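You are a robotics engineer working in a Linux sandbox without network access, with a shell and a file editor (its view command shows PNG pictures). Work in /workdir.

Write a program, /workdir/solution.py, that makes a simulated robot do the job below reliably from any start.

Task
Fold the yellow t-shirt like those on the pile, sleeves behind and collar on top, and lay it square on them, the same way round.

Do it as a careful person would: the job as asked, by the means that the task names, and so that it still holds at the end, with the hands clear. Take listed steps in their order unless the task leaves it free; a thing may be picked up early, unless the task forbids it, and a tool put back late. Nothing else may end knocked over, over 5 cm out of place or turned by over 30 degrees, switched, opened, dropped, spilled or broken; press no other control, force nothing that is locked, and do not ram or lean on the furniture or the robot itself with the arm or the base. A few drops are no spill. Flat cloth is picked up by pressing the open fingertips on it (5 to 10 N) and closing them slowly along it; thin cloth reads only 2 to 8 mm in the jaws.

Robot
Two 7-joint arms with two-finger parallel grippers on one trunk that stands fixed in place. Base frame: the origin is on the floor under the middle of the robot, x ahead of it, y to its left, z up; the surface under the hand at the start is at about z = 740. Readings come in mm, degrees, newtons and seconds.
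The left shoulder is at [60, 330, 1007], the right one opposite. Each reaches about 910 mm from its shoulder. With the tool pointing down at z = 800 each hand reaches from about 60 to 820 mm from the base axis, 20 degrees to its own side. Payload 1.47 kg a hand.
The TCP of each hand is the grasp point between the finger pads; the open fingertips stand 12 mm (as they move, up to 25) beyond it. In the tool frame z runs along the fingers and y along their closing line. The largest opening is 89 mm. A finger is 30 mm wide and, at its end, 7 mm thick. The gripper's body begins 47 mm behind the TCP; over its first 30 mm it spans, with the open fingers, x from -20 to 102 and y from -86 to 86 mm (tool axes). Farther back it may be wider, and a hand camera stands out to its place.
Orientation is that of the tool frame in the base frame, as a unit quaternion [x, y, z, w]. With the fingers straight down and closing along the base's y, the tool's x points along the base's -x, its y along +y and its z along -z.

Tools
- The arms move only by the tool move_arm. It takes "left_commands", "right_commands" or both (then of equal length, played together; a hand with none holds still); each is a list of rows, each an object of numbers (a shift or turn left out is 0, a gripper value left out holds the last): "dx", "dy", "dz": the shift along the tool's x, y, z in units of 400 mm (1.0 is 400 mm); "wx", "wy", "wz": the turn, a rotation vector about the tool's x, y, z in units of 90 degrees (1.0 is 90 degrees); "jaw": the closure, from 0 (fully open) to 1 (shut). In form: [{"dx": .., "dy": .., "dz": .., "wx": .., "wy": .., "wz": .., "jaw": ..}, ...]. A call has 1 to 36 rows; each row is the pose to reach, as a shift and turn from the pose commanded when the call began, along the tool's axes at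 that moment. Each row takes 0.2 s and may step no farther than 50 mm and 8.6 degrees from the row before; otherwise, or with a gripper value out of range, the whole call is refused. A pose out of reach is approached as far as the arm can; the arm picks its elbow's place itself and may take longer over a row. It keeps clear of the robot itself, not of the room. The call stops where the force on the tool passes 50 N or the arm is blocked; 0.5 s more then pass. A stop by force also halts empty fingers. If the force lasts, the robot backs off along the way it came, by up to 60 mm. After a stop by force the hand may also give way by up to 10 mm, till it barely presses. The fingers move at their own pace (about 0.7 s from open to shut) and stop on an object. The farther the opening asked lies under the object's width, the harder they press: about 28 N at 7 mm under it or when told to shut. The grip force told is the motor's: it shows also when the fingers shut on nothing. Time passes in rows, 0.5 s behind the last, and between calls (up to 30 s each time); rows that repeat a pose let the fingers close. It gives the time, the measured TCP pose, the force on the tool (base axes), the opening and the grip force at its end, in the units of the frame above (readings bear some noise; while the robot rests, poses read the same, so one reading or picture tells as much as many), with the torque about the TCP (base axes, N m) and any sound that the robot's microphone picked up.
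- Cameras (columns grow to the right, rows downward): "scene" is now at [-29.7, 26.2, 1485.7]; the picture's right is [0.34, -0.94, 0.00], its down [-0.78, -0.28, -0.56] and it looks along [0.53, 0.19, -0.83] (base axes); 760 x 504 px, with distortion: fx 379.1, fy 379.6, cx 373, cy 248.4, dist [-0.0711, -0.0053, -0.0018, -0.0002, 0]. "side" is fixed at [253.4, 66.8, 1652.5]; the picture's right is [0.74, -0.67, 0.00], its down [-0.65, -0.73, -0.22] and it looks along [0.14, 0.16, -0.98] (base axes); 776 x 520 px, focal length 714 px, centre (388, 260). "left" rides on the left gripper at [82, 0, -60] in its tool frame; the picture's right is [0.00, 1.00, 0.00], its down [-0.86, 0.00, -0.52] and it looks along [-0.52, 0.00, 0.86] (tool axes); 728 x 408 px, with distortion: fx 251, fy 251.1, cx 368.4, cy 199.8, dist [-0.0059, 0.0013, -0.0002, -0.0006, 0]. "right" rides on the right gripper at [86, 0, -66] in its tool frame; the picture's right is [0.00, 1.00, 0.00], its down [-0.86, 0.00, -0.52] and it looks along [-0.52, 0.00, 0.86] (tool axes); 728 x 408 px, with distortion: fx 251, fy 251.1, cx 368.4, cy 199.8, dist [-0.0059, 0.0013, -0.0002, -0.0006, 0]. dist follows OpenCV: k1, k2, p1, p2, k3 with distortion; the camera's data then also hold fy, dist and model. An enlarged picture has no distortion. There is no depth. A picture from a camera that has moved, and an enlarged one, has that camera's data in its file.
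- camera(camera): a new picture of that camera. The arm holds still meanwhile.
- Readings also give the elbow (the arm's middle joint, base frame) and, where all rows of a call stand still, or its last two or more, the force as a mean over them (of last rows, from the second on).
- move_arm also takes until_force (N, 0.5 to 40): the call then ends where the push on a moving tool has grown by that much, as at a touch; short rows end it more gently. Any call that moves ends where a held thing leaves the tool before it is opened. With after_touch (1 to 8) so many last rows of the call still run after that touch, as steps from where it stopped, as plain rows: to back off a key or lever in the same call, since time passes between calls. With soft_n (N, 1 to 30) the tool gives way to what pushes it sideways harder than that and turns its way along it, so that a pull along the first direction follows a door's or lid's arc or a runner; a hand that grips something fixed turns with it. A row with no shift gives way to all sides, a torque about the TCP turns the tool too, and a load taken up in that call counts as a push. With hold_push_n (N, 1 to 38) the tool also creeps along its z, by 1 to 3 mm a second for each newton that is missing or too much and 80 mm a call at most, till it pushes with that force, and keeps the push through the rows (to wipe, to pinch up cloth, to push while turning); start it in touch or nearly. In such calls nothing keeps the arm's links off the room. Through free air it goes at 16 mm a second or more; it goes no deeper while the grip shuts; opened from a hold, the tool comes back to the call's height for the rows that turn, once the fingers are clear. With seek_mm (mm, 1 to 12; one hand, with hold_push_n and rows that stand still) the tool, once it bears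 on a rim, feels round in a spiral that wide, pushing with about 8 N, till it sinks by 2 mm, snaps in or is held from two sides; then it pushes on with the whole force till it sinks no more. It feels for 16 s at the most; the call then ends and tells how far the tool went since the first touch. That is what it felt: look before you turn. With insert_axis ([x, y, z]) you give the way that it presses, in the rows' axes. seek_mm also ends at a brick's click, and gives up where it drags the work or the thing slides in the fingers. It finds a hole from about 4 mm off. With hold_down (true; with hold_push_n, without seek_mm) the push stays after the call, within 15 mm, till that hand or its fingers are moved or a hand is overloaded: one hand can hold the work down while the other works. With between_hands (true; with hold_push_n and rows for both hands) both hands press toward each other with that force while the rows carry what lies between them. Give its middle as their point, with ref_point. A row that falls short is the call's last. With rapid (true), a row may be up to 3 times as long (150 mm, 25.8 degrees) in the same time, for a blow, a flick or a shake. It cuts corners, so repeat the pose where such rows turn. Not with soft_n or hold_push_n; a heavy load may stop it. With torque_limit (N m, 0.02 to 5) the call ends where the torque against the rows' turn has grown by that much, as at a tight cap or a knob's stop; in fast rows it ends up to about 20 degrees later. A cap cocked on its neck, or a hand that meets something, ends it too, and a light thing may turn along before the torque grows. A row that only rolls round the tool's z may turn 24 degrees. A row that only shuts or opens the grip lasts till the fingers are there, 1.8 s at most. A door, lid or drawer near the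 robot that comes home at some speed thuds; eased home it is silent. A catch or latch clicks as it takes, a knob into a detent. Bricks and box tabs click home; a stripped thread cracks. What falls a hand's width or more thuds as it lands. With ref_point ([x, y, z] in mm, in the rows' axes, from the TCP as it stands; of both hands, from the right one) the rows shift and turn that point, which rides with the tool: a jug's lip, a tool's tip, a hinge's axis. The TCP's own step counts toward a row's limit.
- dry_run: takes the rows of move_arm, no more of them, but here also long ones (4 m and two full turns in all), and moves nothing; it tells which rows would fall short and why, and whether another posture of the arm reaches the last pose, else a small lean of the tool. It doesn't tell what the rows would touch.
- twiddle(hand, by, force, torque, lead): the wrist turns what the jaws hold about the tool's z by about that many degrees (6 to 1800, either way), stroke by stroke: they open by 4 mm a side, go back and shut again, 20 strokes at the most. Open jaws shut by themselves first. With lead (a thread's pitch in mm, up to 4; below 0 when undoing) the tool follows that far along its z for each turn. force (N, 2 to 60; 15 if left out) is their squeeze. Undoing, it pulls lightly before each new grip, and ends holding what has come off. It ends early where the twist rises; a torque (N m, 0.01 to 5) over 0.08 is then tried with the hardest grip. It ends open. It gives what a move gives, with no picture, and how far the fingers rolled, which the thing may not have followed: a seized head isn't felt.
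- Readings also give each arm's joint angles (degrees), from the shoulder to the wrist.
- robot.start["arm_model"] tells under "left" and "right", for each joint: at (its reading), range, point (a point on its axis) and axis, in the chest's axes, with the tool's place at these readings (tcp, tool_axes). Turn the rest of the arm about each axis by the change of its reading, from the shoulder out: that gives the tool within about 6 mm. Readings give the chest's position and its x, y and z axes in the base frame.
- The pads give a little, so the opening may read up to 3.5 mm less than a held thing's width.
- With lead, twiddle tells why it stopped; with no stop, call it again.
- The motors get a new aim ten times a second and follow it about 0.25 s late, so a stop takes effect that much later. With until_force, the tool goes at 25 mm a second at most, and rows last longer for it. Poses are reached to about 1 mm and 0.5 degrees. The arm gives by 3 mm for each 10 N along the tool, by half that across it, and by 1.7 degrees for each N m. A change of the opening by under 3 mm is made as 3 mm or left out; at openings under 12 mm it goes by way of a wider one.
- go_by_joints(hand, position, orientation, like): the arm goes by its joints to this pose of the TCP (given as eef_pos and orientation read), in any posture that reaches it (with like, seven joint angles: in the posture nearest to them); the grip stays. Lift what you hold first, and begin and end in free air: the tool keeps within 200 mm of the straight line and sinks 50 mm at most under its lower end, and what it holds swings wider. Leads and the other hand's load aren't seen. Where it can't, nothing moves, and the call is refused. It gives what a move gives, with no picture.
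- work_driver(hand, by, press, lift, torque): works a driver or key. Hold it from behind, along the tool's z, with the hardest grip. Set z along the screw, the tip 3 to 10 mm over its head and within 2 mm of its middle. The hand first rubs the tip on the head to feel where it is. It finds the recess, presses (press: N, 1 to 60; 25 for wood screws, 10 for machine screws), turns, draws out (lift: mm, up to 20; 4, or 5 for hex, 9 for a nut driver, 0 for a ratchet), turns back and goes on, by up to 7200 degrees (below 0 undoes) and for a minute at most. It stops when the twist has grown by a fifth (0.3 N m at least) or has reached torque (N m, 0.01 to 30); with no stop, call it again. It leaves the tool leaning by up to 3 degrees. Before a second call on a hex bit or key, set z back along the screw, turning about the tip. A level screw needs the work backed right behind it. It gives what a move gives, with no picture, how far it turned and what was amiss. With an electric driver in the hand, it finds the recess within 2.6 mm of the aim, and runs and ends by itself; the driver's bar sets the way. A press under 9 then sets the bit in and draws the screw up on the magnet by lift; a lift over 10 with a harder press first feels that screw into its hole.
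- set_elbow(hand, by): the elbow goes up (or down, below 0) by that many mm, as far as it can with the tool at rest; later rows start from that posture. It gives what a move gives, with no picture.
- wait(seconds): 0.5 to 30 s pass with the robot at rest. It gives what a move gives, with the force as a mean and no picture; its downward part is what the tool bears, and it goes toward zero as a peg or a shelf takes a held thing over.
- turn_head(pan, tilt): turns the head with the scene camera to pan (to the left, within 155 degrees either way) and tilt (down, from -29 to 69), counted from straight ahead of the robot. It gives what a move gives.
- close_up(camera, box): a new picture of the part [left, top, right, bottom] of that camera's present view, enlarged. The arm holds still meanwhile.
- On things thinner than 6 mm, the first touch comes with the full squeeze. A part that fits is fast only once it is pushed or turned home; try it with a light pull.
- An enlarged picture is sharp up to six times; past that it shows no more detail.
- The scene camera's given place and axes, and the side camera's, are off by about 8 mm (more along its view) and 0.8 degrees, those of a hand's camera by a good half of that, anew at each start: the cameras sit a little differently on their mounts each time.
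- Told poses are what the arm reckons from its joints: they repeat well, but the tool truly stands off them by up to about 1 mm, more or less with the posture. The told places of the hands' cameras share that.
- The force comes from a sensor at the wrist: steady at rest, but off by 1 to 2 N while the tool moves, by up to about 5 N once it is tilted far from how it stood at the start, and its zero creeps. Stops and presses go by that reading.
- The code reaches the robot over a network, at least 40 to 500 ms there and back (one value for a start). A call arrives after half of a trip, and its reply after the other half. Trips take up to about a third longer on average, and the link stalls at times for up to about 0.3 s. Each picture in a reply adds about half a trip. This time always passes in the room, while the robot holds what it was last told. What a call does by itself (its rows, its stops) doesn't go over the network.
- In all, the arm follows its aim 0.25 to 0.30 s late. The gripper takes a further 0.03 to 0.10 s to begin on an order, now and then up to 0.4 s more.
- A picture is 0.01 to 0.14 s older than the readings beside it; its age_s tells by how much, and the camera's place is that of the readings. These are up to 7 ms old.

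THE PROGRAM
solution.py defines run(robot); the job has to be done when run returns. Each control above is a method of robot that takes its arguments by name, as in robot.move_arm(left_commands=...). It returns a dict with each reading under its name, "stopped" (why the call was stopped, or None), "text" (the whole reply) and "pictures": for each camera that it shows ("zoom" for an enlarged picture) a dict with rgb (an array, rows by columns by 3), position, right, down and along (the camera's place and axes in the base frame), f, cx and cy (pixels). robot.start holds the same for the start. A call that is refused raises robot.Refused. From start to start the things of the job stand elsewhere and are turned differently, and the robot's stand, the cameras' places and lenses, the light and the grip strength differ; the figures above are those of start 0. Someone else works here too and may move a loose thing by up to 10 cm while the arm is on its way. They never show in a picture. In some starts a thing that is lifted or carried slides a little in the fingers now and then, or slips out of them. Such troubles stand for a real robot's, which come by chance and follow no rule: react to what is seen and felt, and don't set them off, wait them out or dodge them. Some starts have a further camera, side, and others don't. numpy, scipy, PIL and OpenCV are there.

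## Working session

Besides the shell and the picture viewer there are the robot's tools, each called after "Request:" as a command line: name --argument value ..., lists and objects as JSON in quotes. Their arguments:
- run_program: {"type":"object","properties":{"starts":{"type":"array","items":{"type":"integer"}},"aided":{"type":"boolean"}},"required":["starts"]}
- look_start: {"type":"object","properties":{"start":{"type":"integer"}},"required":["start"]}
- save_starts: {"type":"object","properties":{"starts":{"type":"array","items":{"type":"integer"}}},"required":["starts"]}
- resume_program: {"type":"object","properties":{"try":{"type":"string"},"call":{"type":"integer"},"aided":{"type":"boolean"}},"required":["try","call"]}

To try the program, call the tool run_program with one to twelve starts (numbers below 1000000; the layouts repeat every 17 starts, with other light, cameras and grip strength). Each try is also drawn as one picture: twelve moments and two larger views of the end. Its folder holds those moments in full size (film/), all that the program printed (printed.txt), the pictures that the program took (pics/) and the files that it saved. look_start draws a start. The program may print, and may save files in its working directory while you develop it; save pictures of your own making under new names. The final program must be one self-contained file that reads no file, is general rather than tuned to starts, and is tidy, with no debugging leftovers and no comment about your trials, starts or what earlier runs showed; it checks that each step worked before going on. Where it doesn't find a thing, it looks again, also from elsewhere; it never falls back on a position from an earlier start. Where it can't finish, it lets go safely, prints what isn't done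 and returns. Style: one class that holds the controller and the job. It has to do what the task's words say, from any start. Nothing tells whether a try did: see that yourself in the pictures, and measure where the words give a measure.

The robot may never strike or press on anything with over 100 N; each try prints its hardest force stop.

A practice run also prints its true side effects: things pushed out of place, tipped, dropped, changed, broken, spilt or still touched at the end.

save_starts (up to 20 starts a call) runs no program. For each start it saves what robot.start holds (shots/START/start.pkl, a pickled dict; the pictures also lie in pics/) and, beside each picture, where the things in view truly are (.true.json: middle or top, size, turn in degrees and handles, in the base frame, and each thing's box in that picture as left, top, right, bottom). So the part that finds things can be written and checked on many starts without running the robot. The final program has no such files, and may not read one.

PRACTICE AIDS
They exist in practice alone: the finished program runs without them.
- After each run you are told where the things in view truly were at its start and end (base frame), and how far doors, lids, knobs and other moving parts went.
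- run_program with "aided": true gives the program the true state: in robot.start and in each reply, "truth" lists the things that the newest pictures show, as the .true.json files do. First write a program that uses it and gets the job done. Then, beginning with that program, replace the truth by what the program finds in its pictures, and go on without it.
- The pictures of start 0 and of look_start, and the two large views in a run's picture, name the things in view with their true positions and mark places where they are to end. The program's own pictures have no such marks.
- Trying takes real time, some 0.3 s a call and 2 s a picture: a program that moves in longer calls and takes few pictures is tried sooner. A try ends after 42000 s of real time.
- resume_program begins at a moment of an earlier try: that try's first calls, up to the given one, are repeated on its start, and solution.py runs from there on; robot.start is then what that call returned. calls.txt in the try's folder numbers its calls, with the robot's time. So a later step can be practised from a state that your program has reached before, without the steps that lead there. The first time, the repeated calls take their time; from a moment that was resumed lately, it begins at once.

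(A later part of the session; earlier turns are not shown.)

View /workdir/dev/view/m3.png

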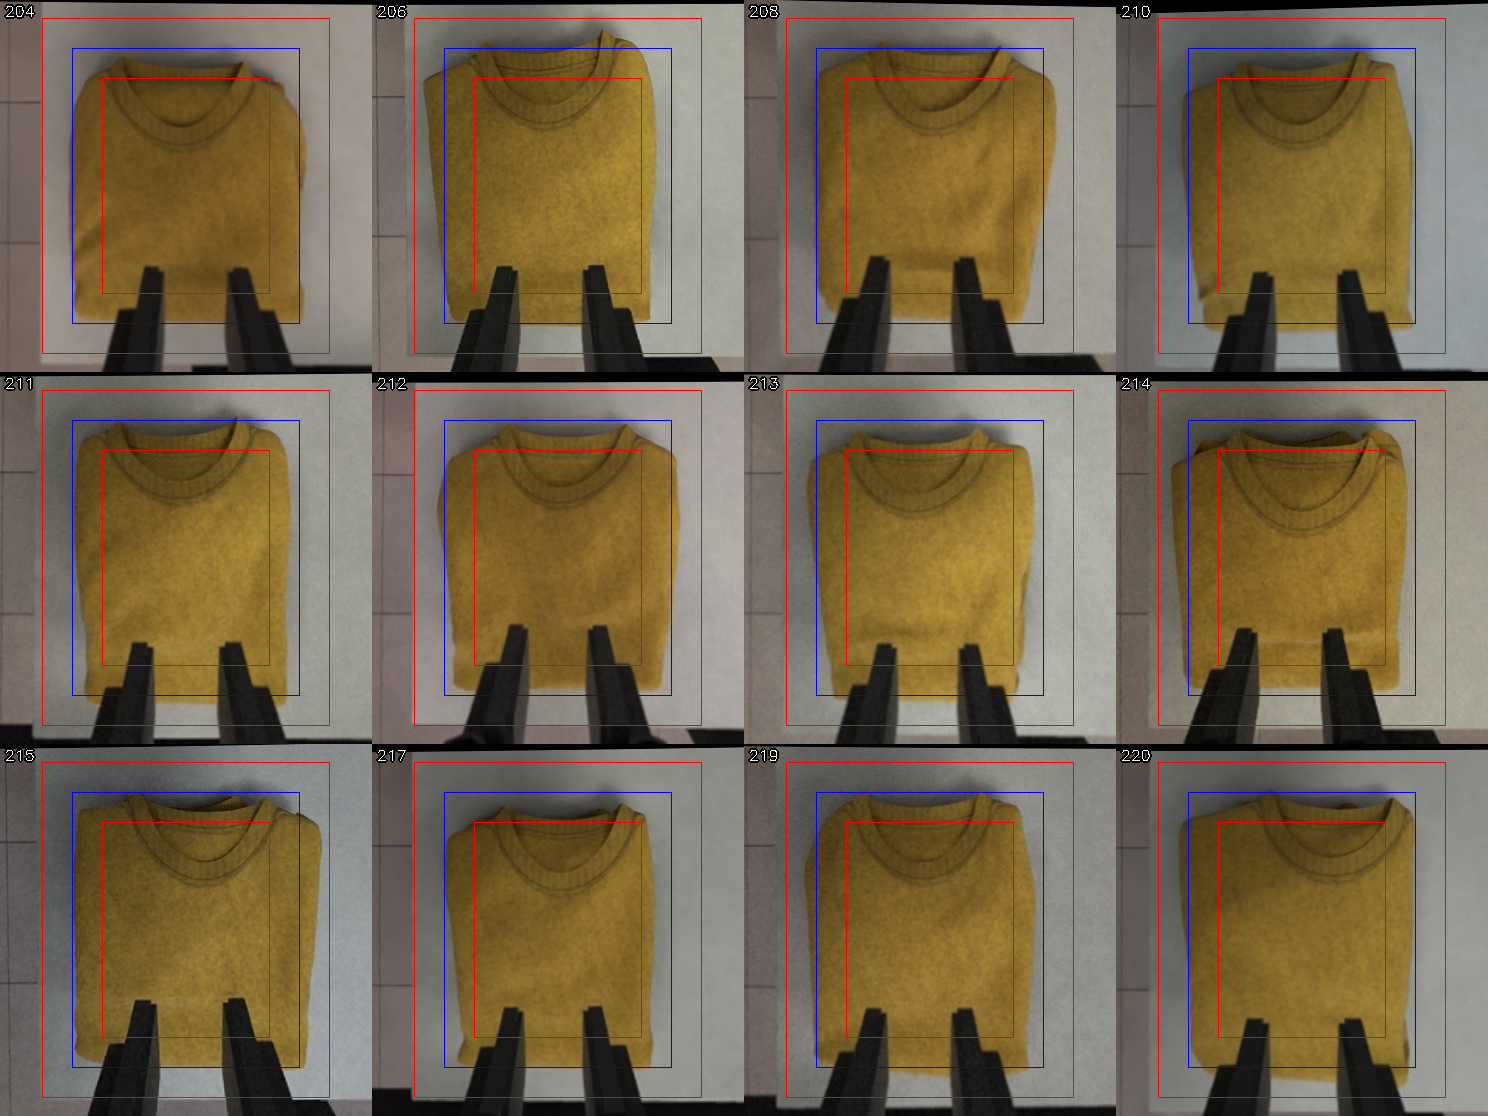

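View /workdir/dev/view/m2.png

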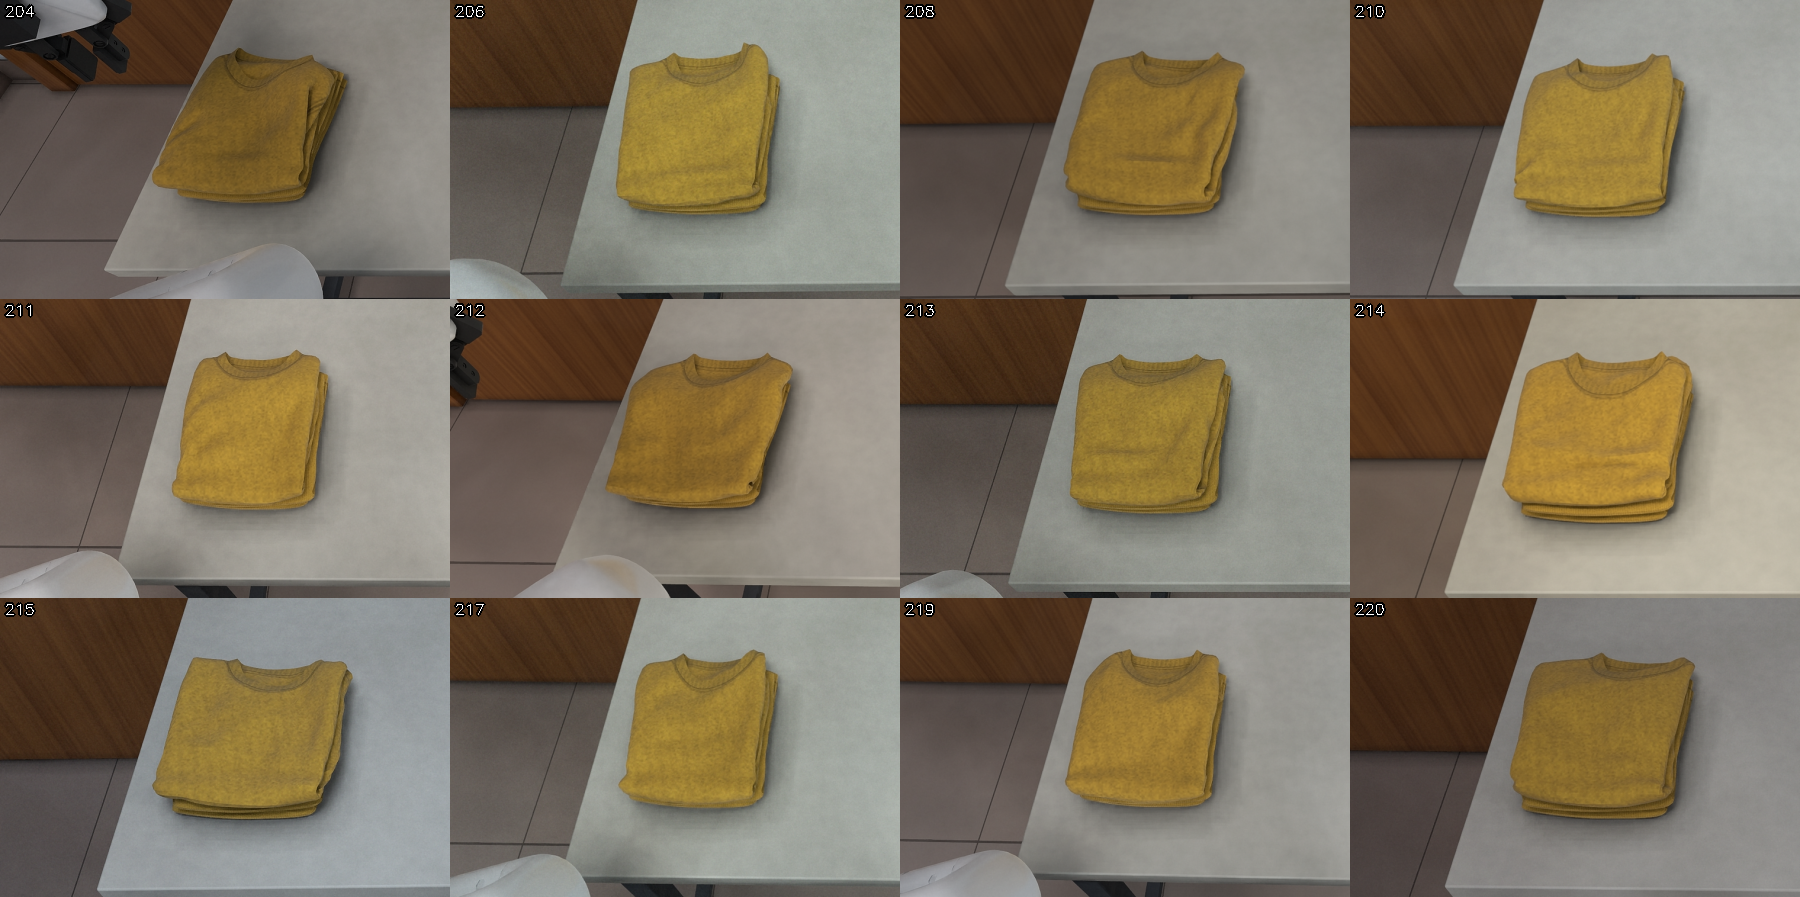

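View /workdir/dev/view/m.png

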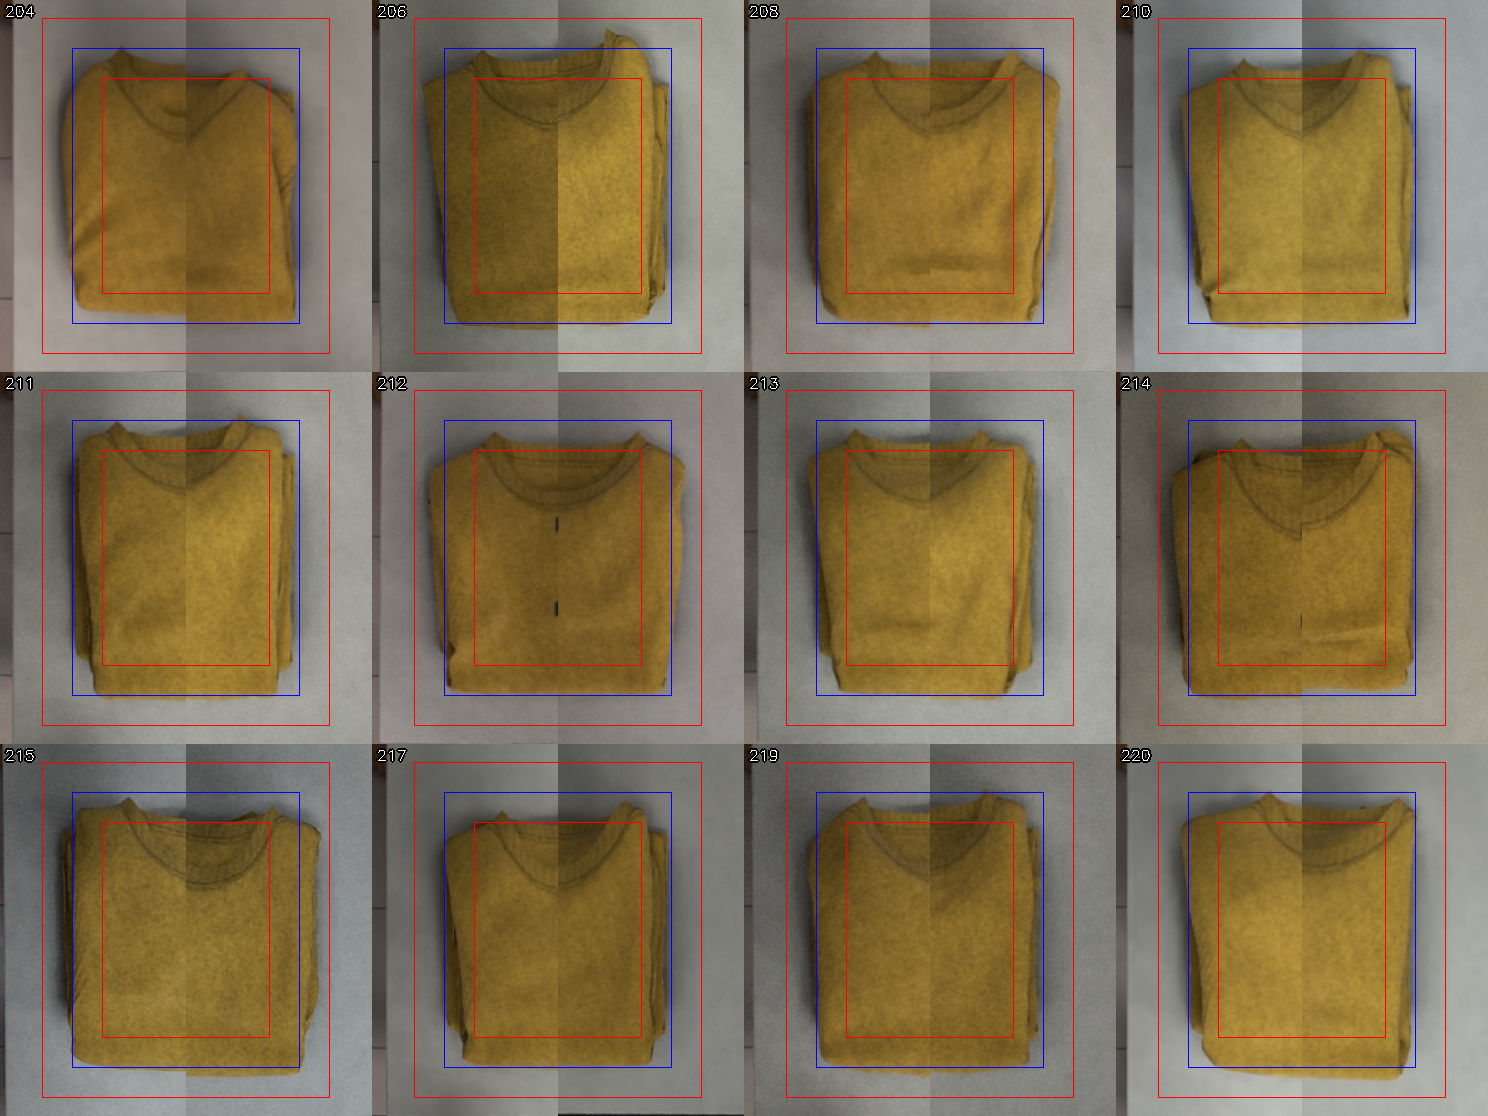

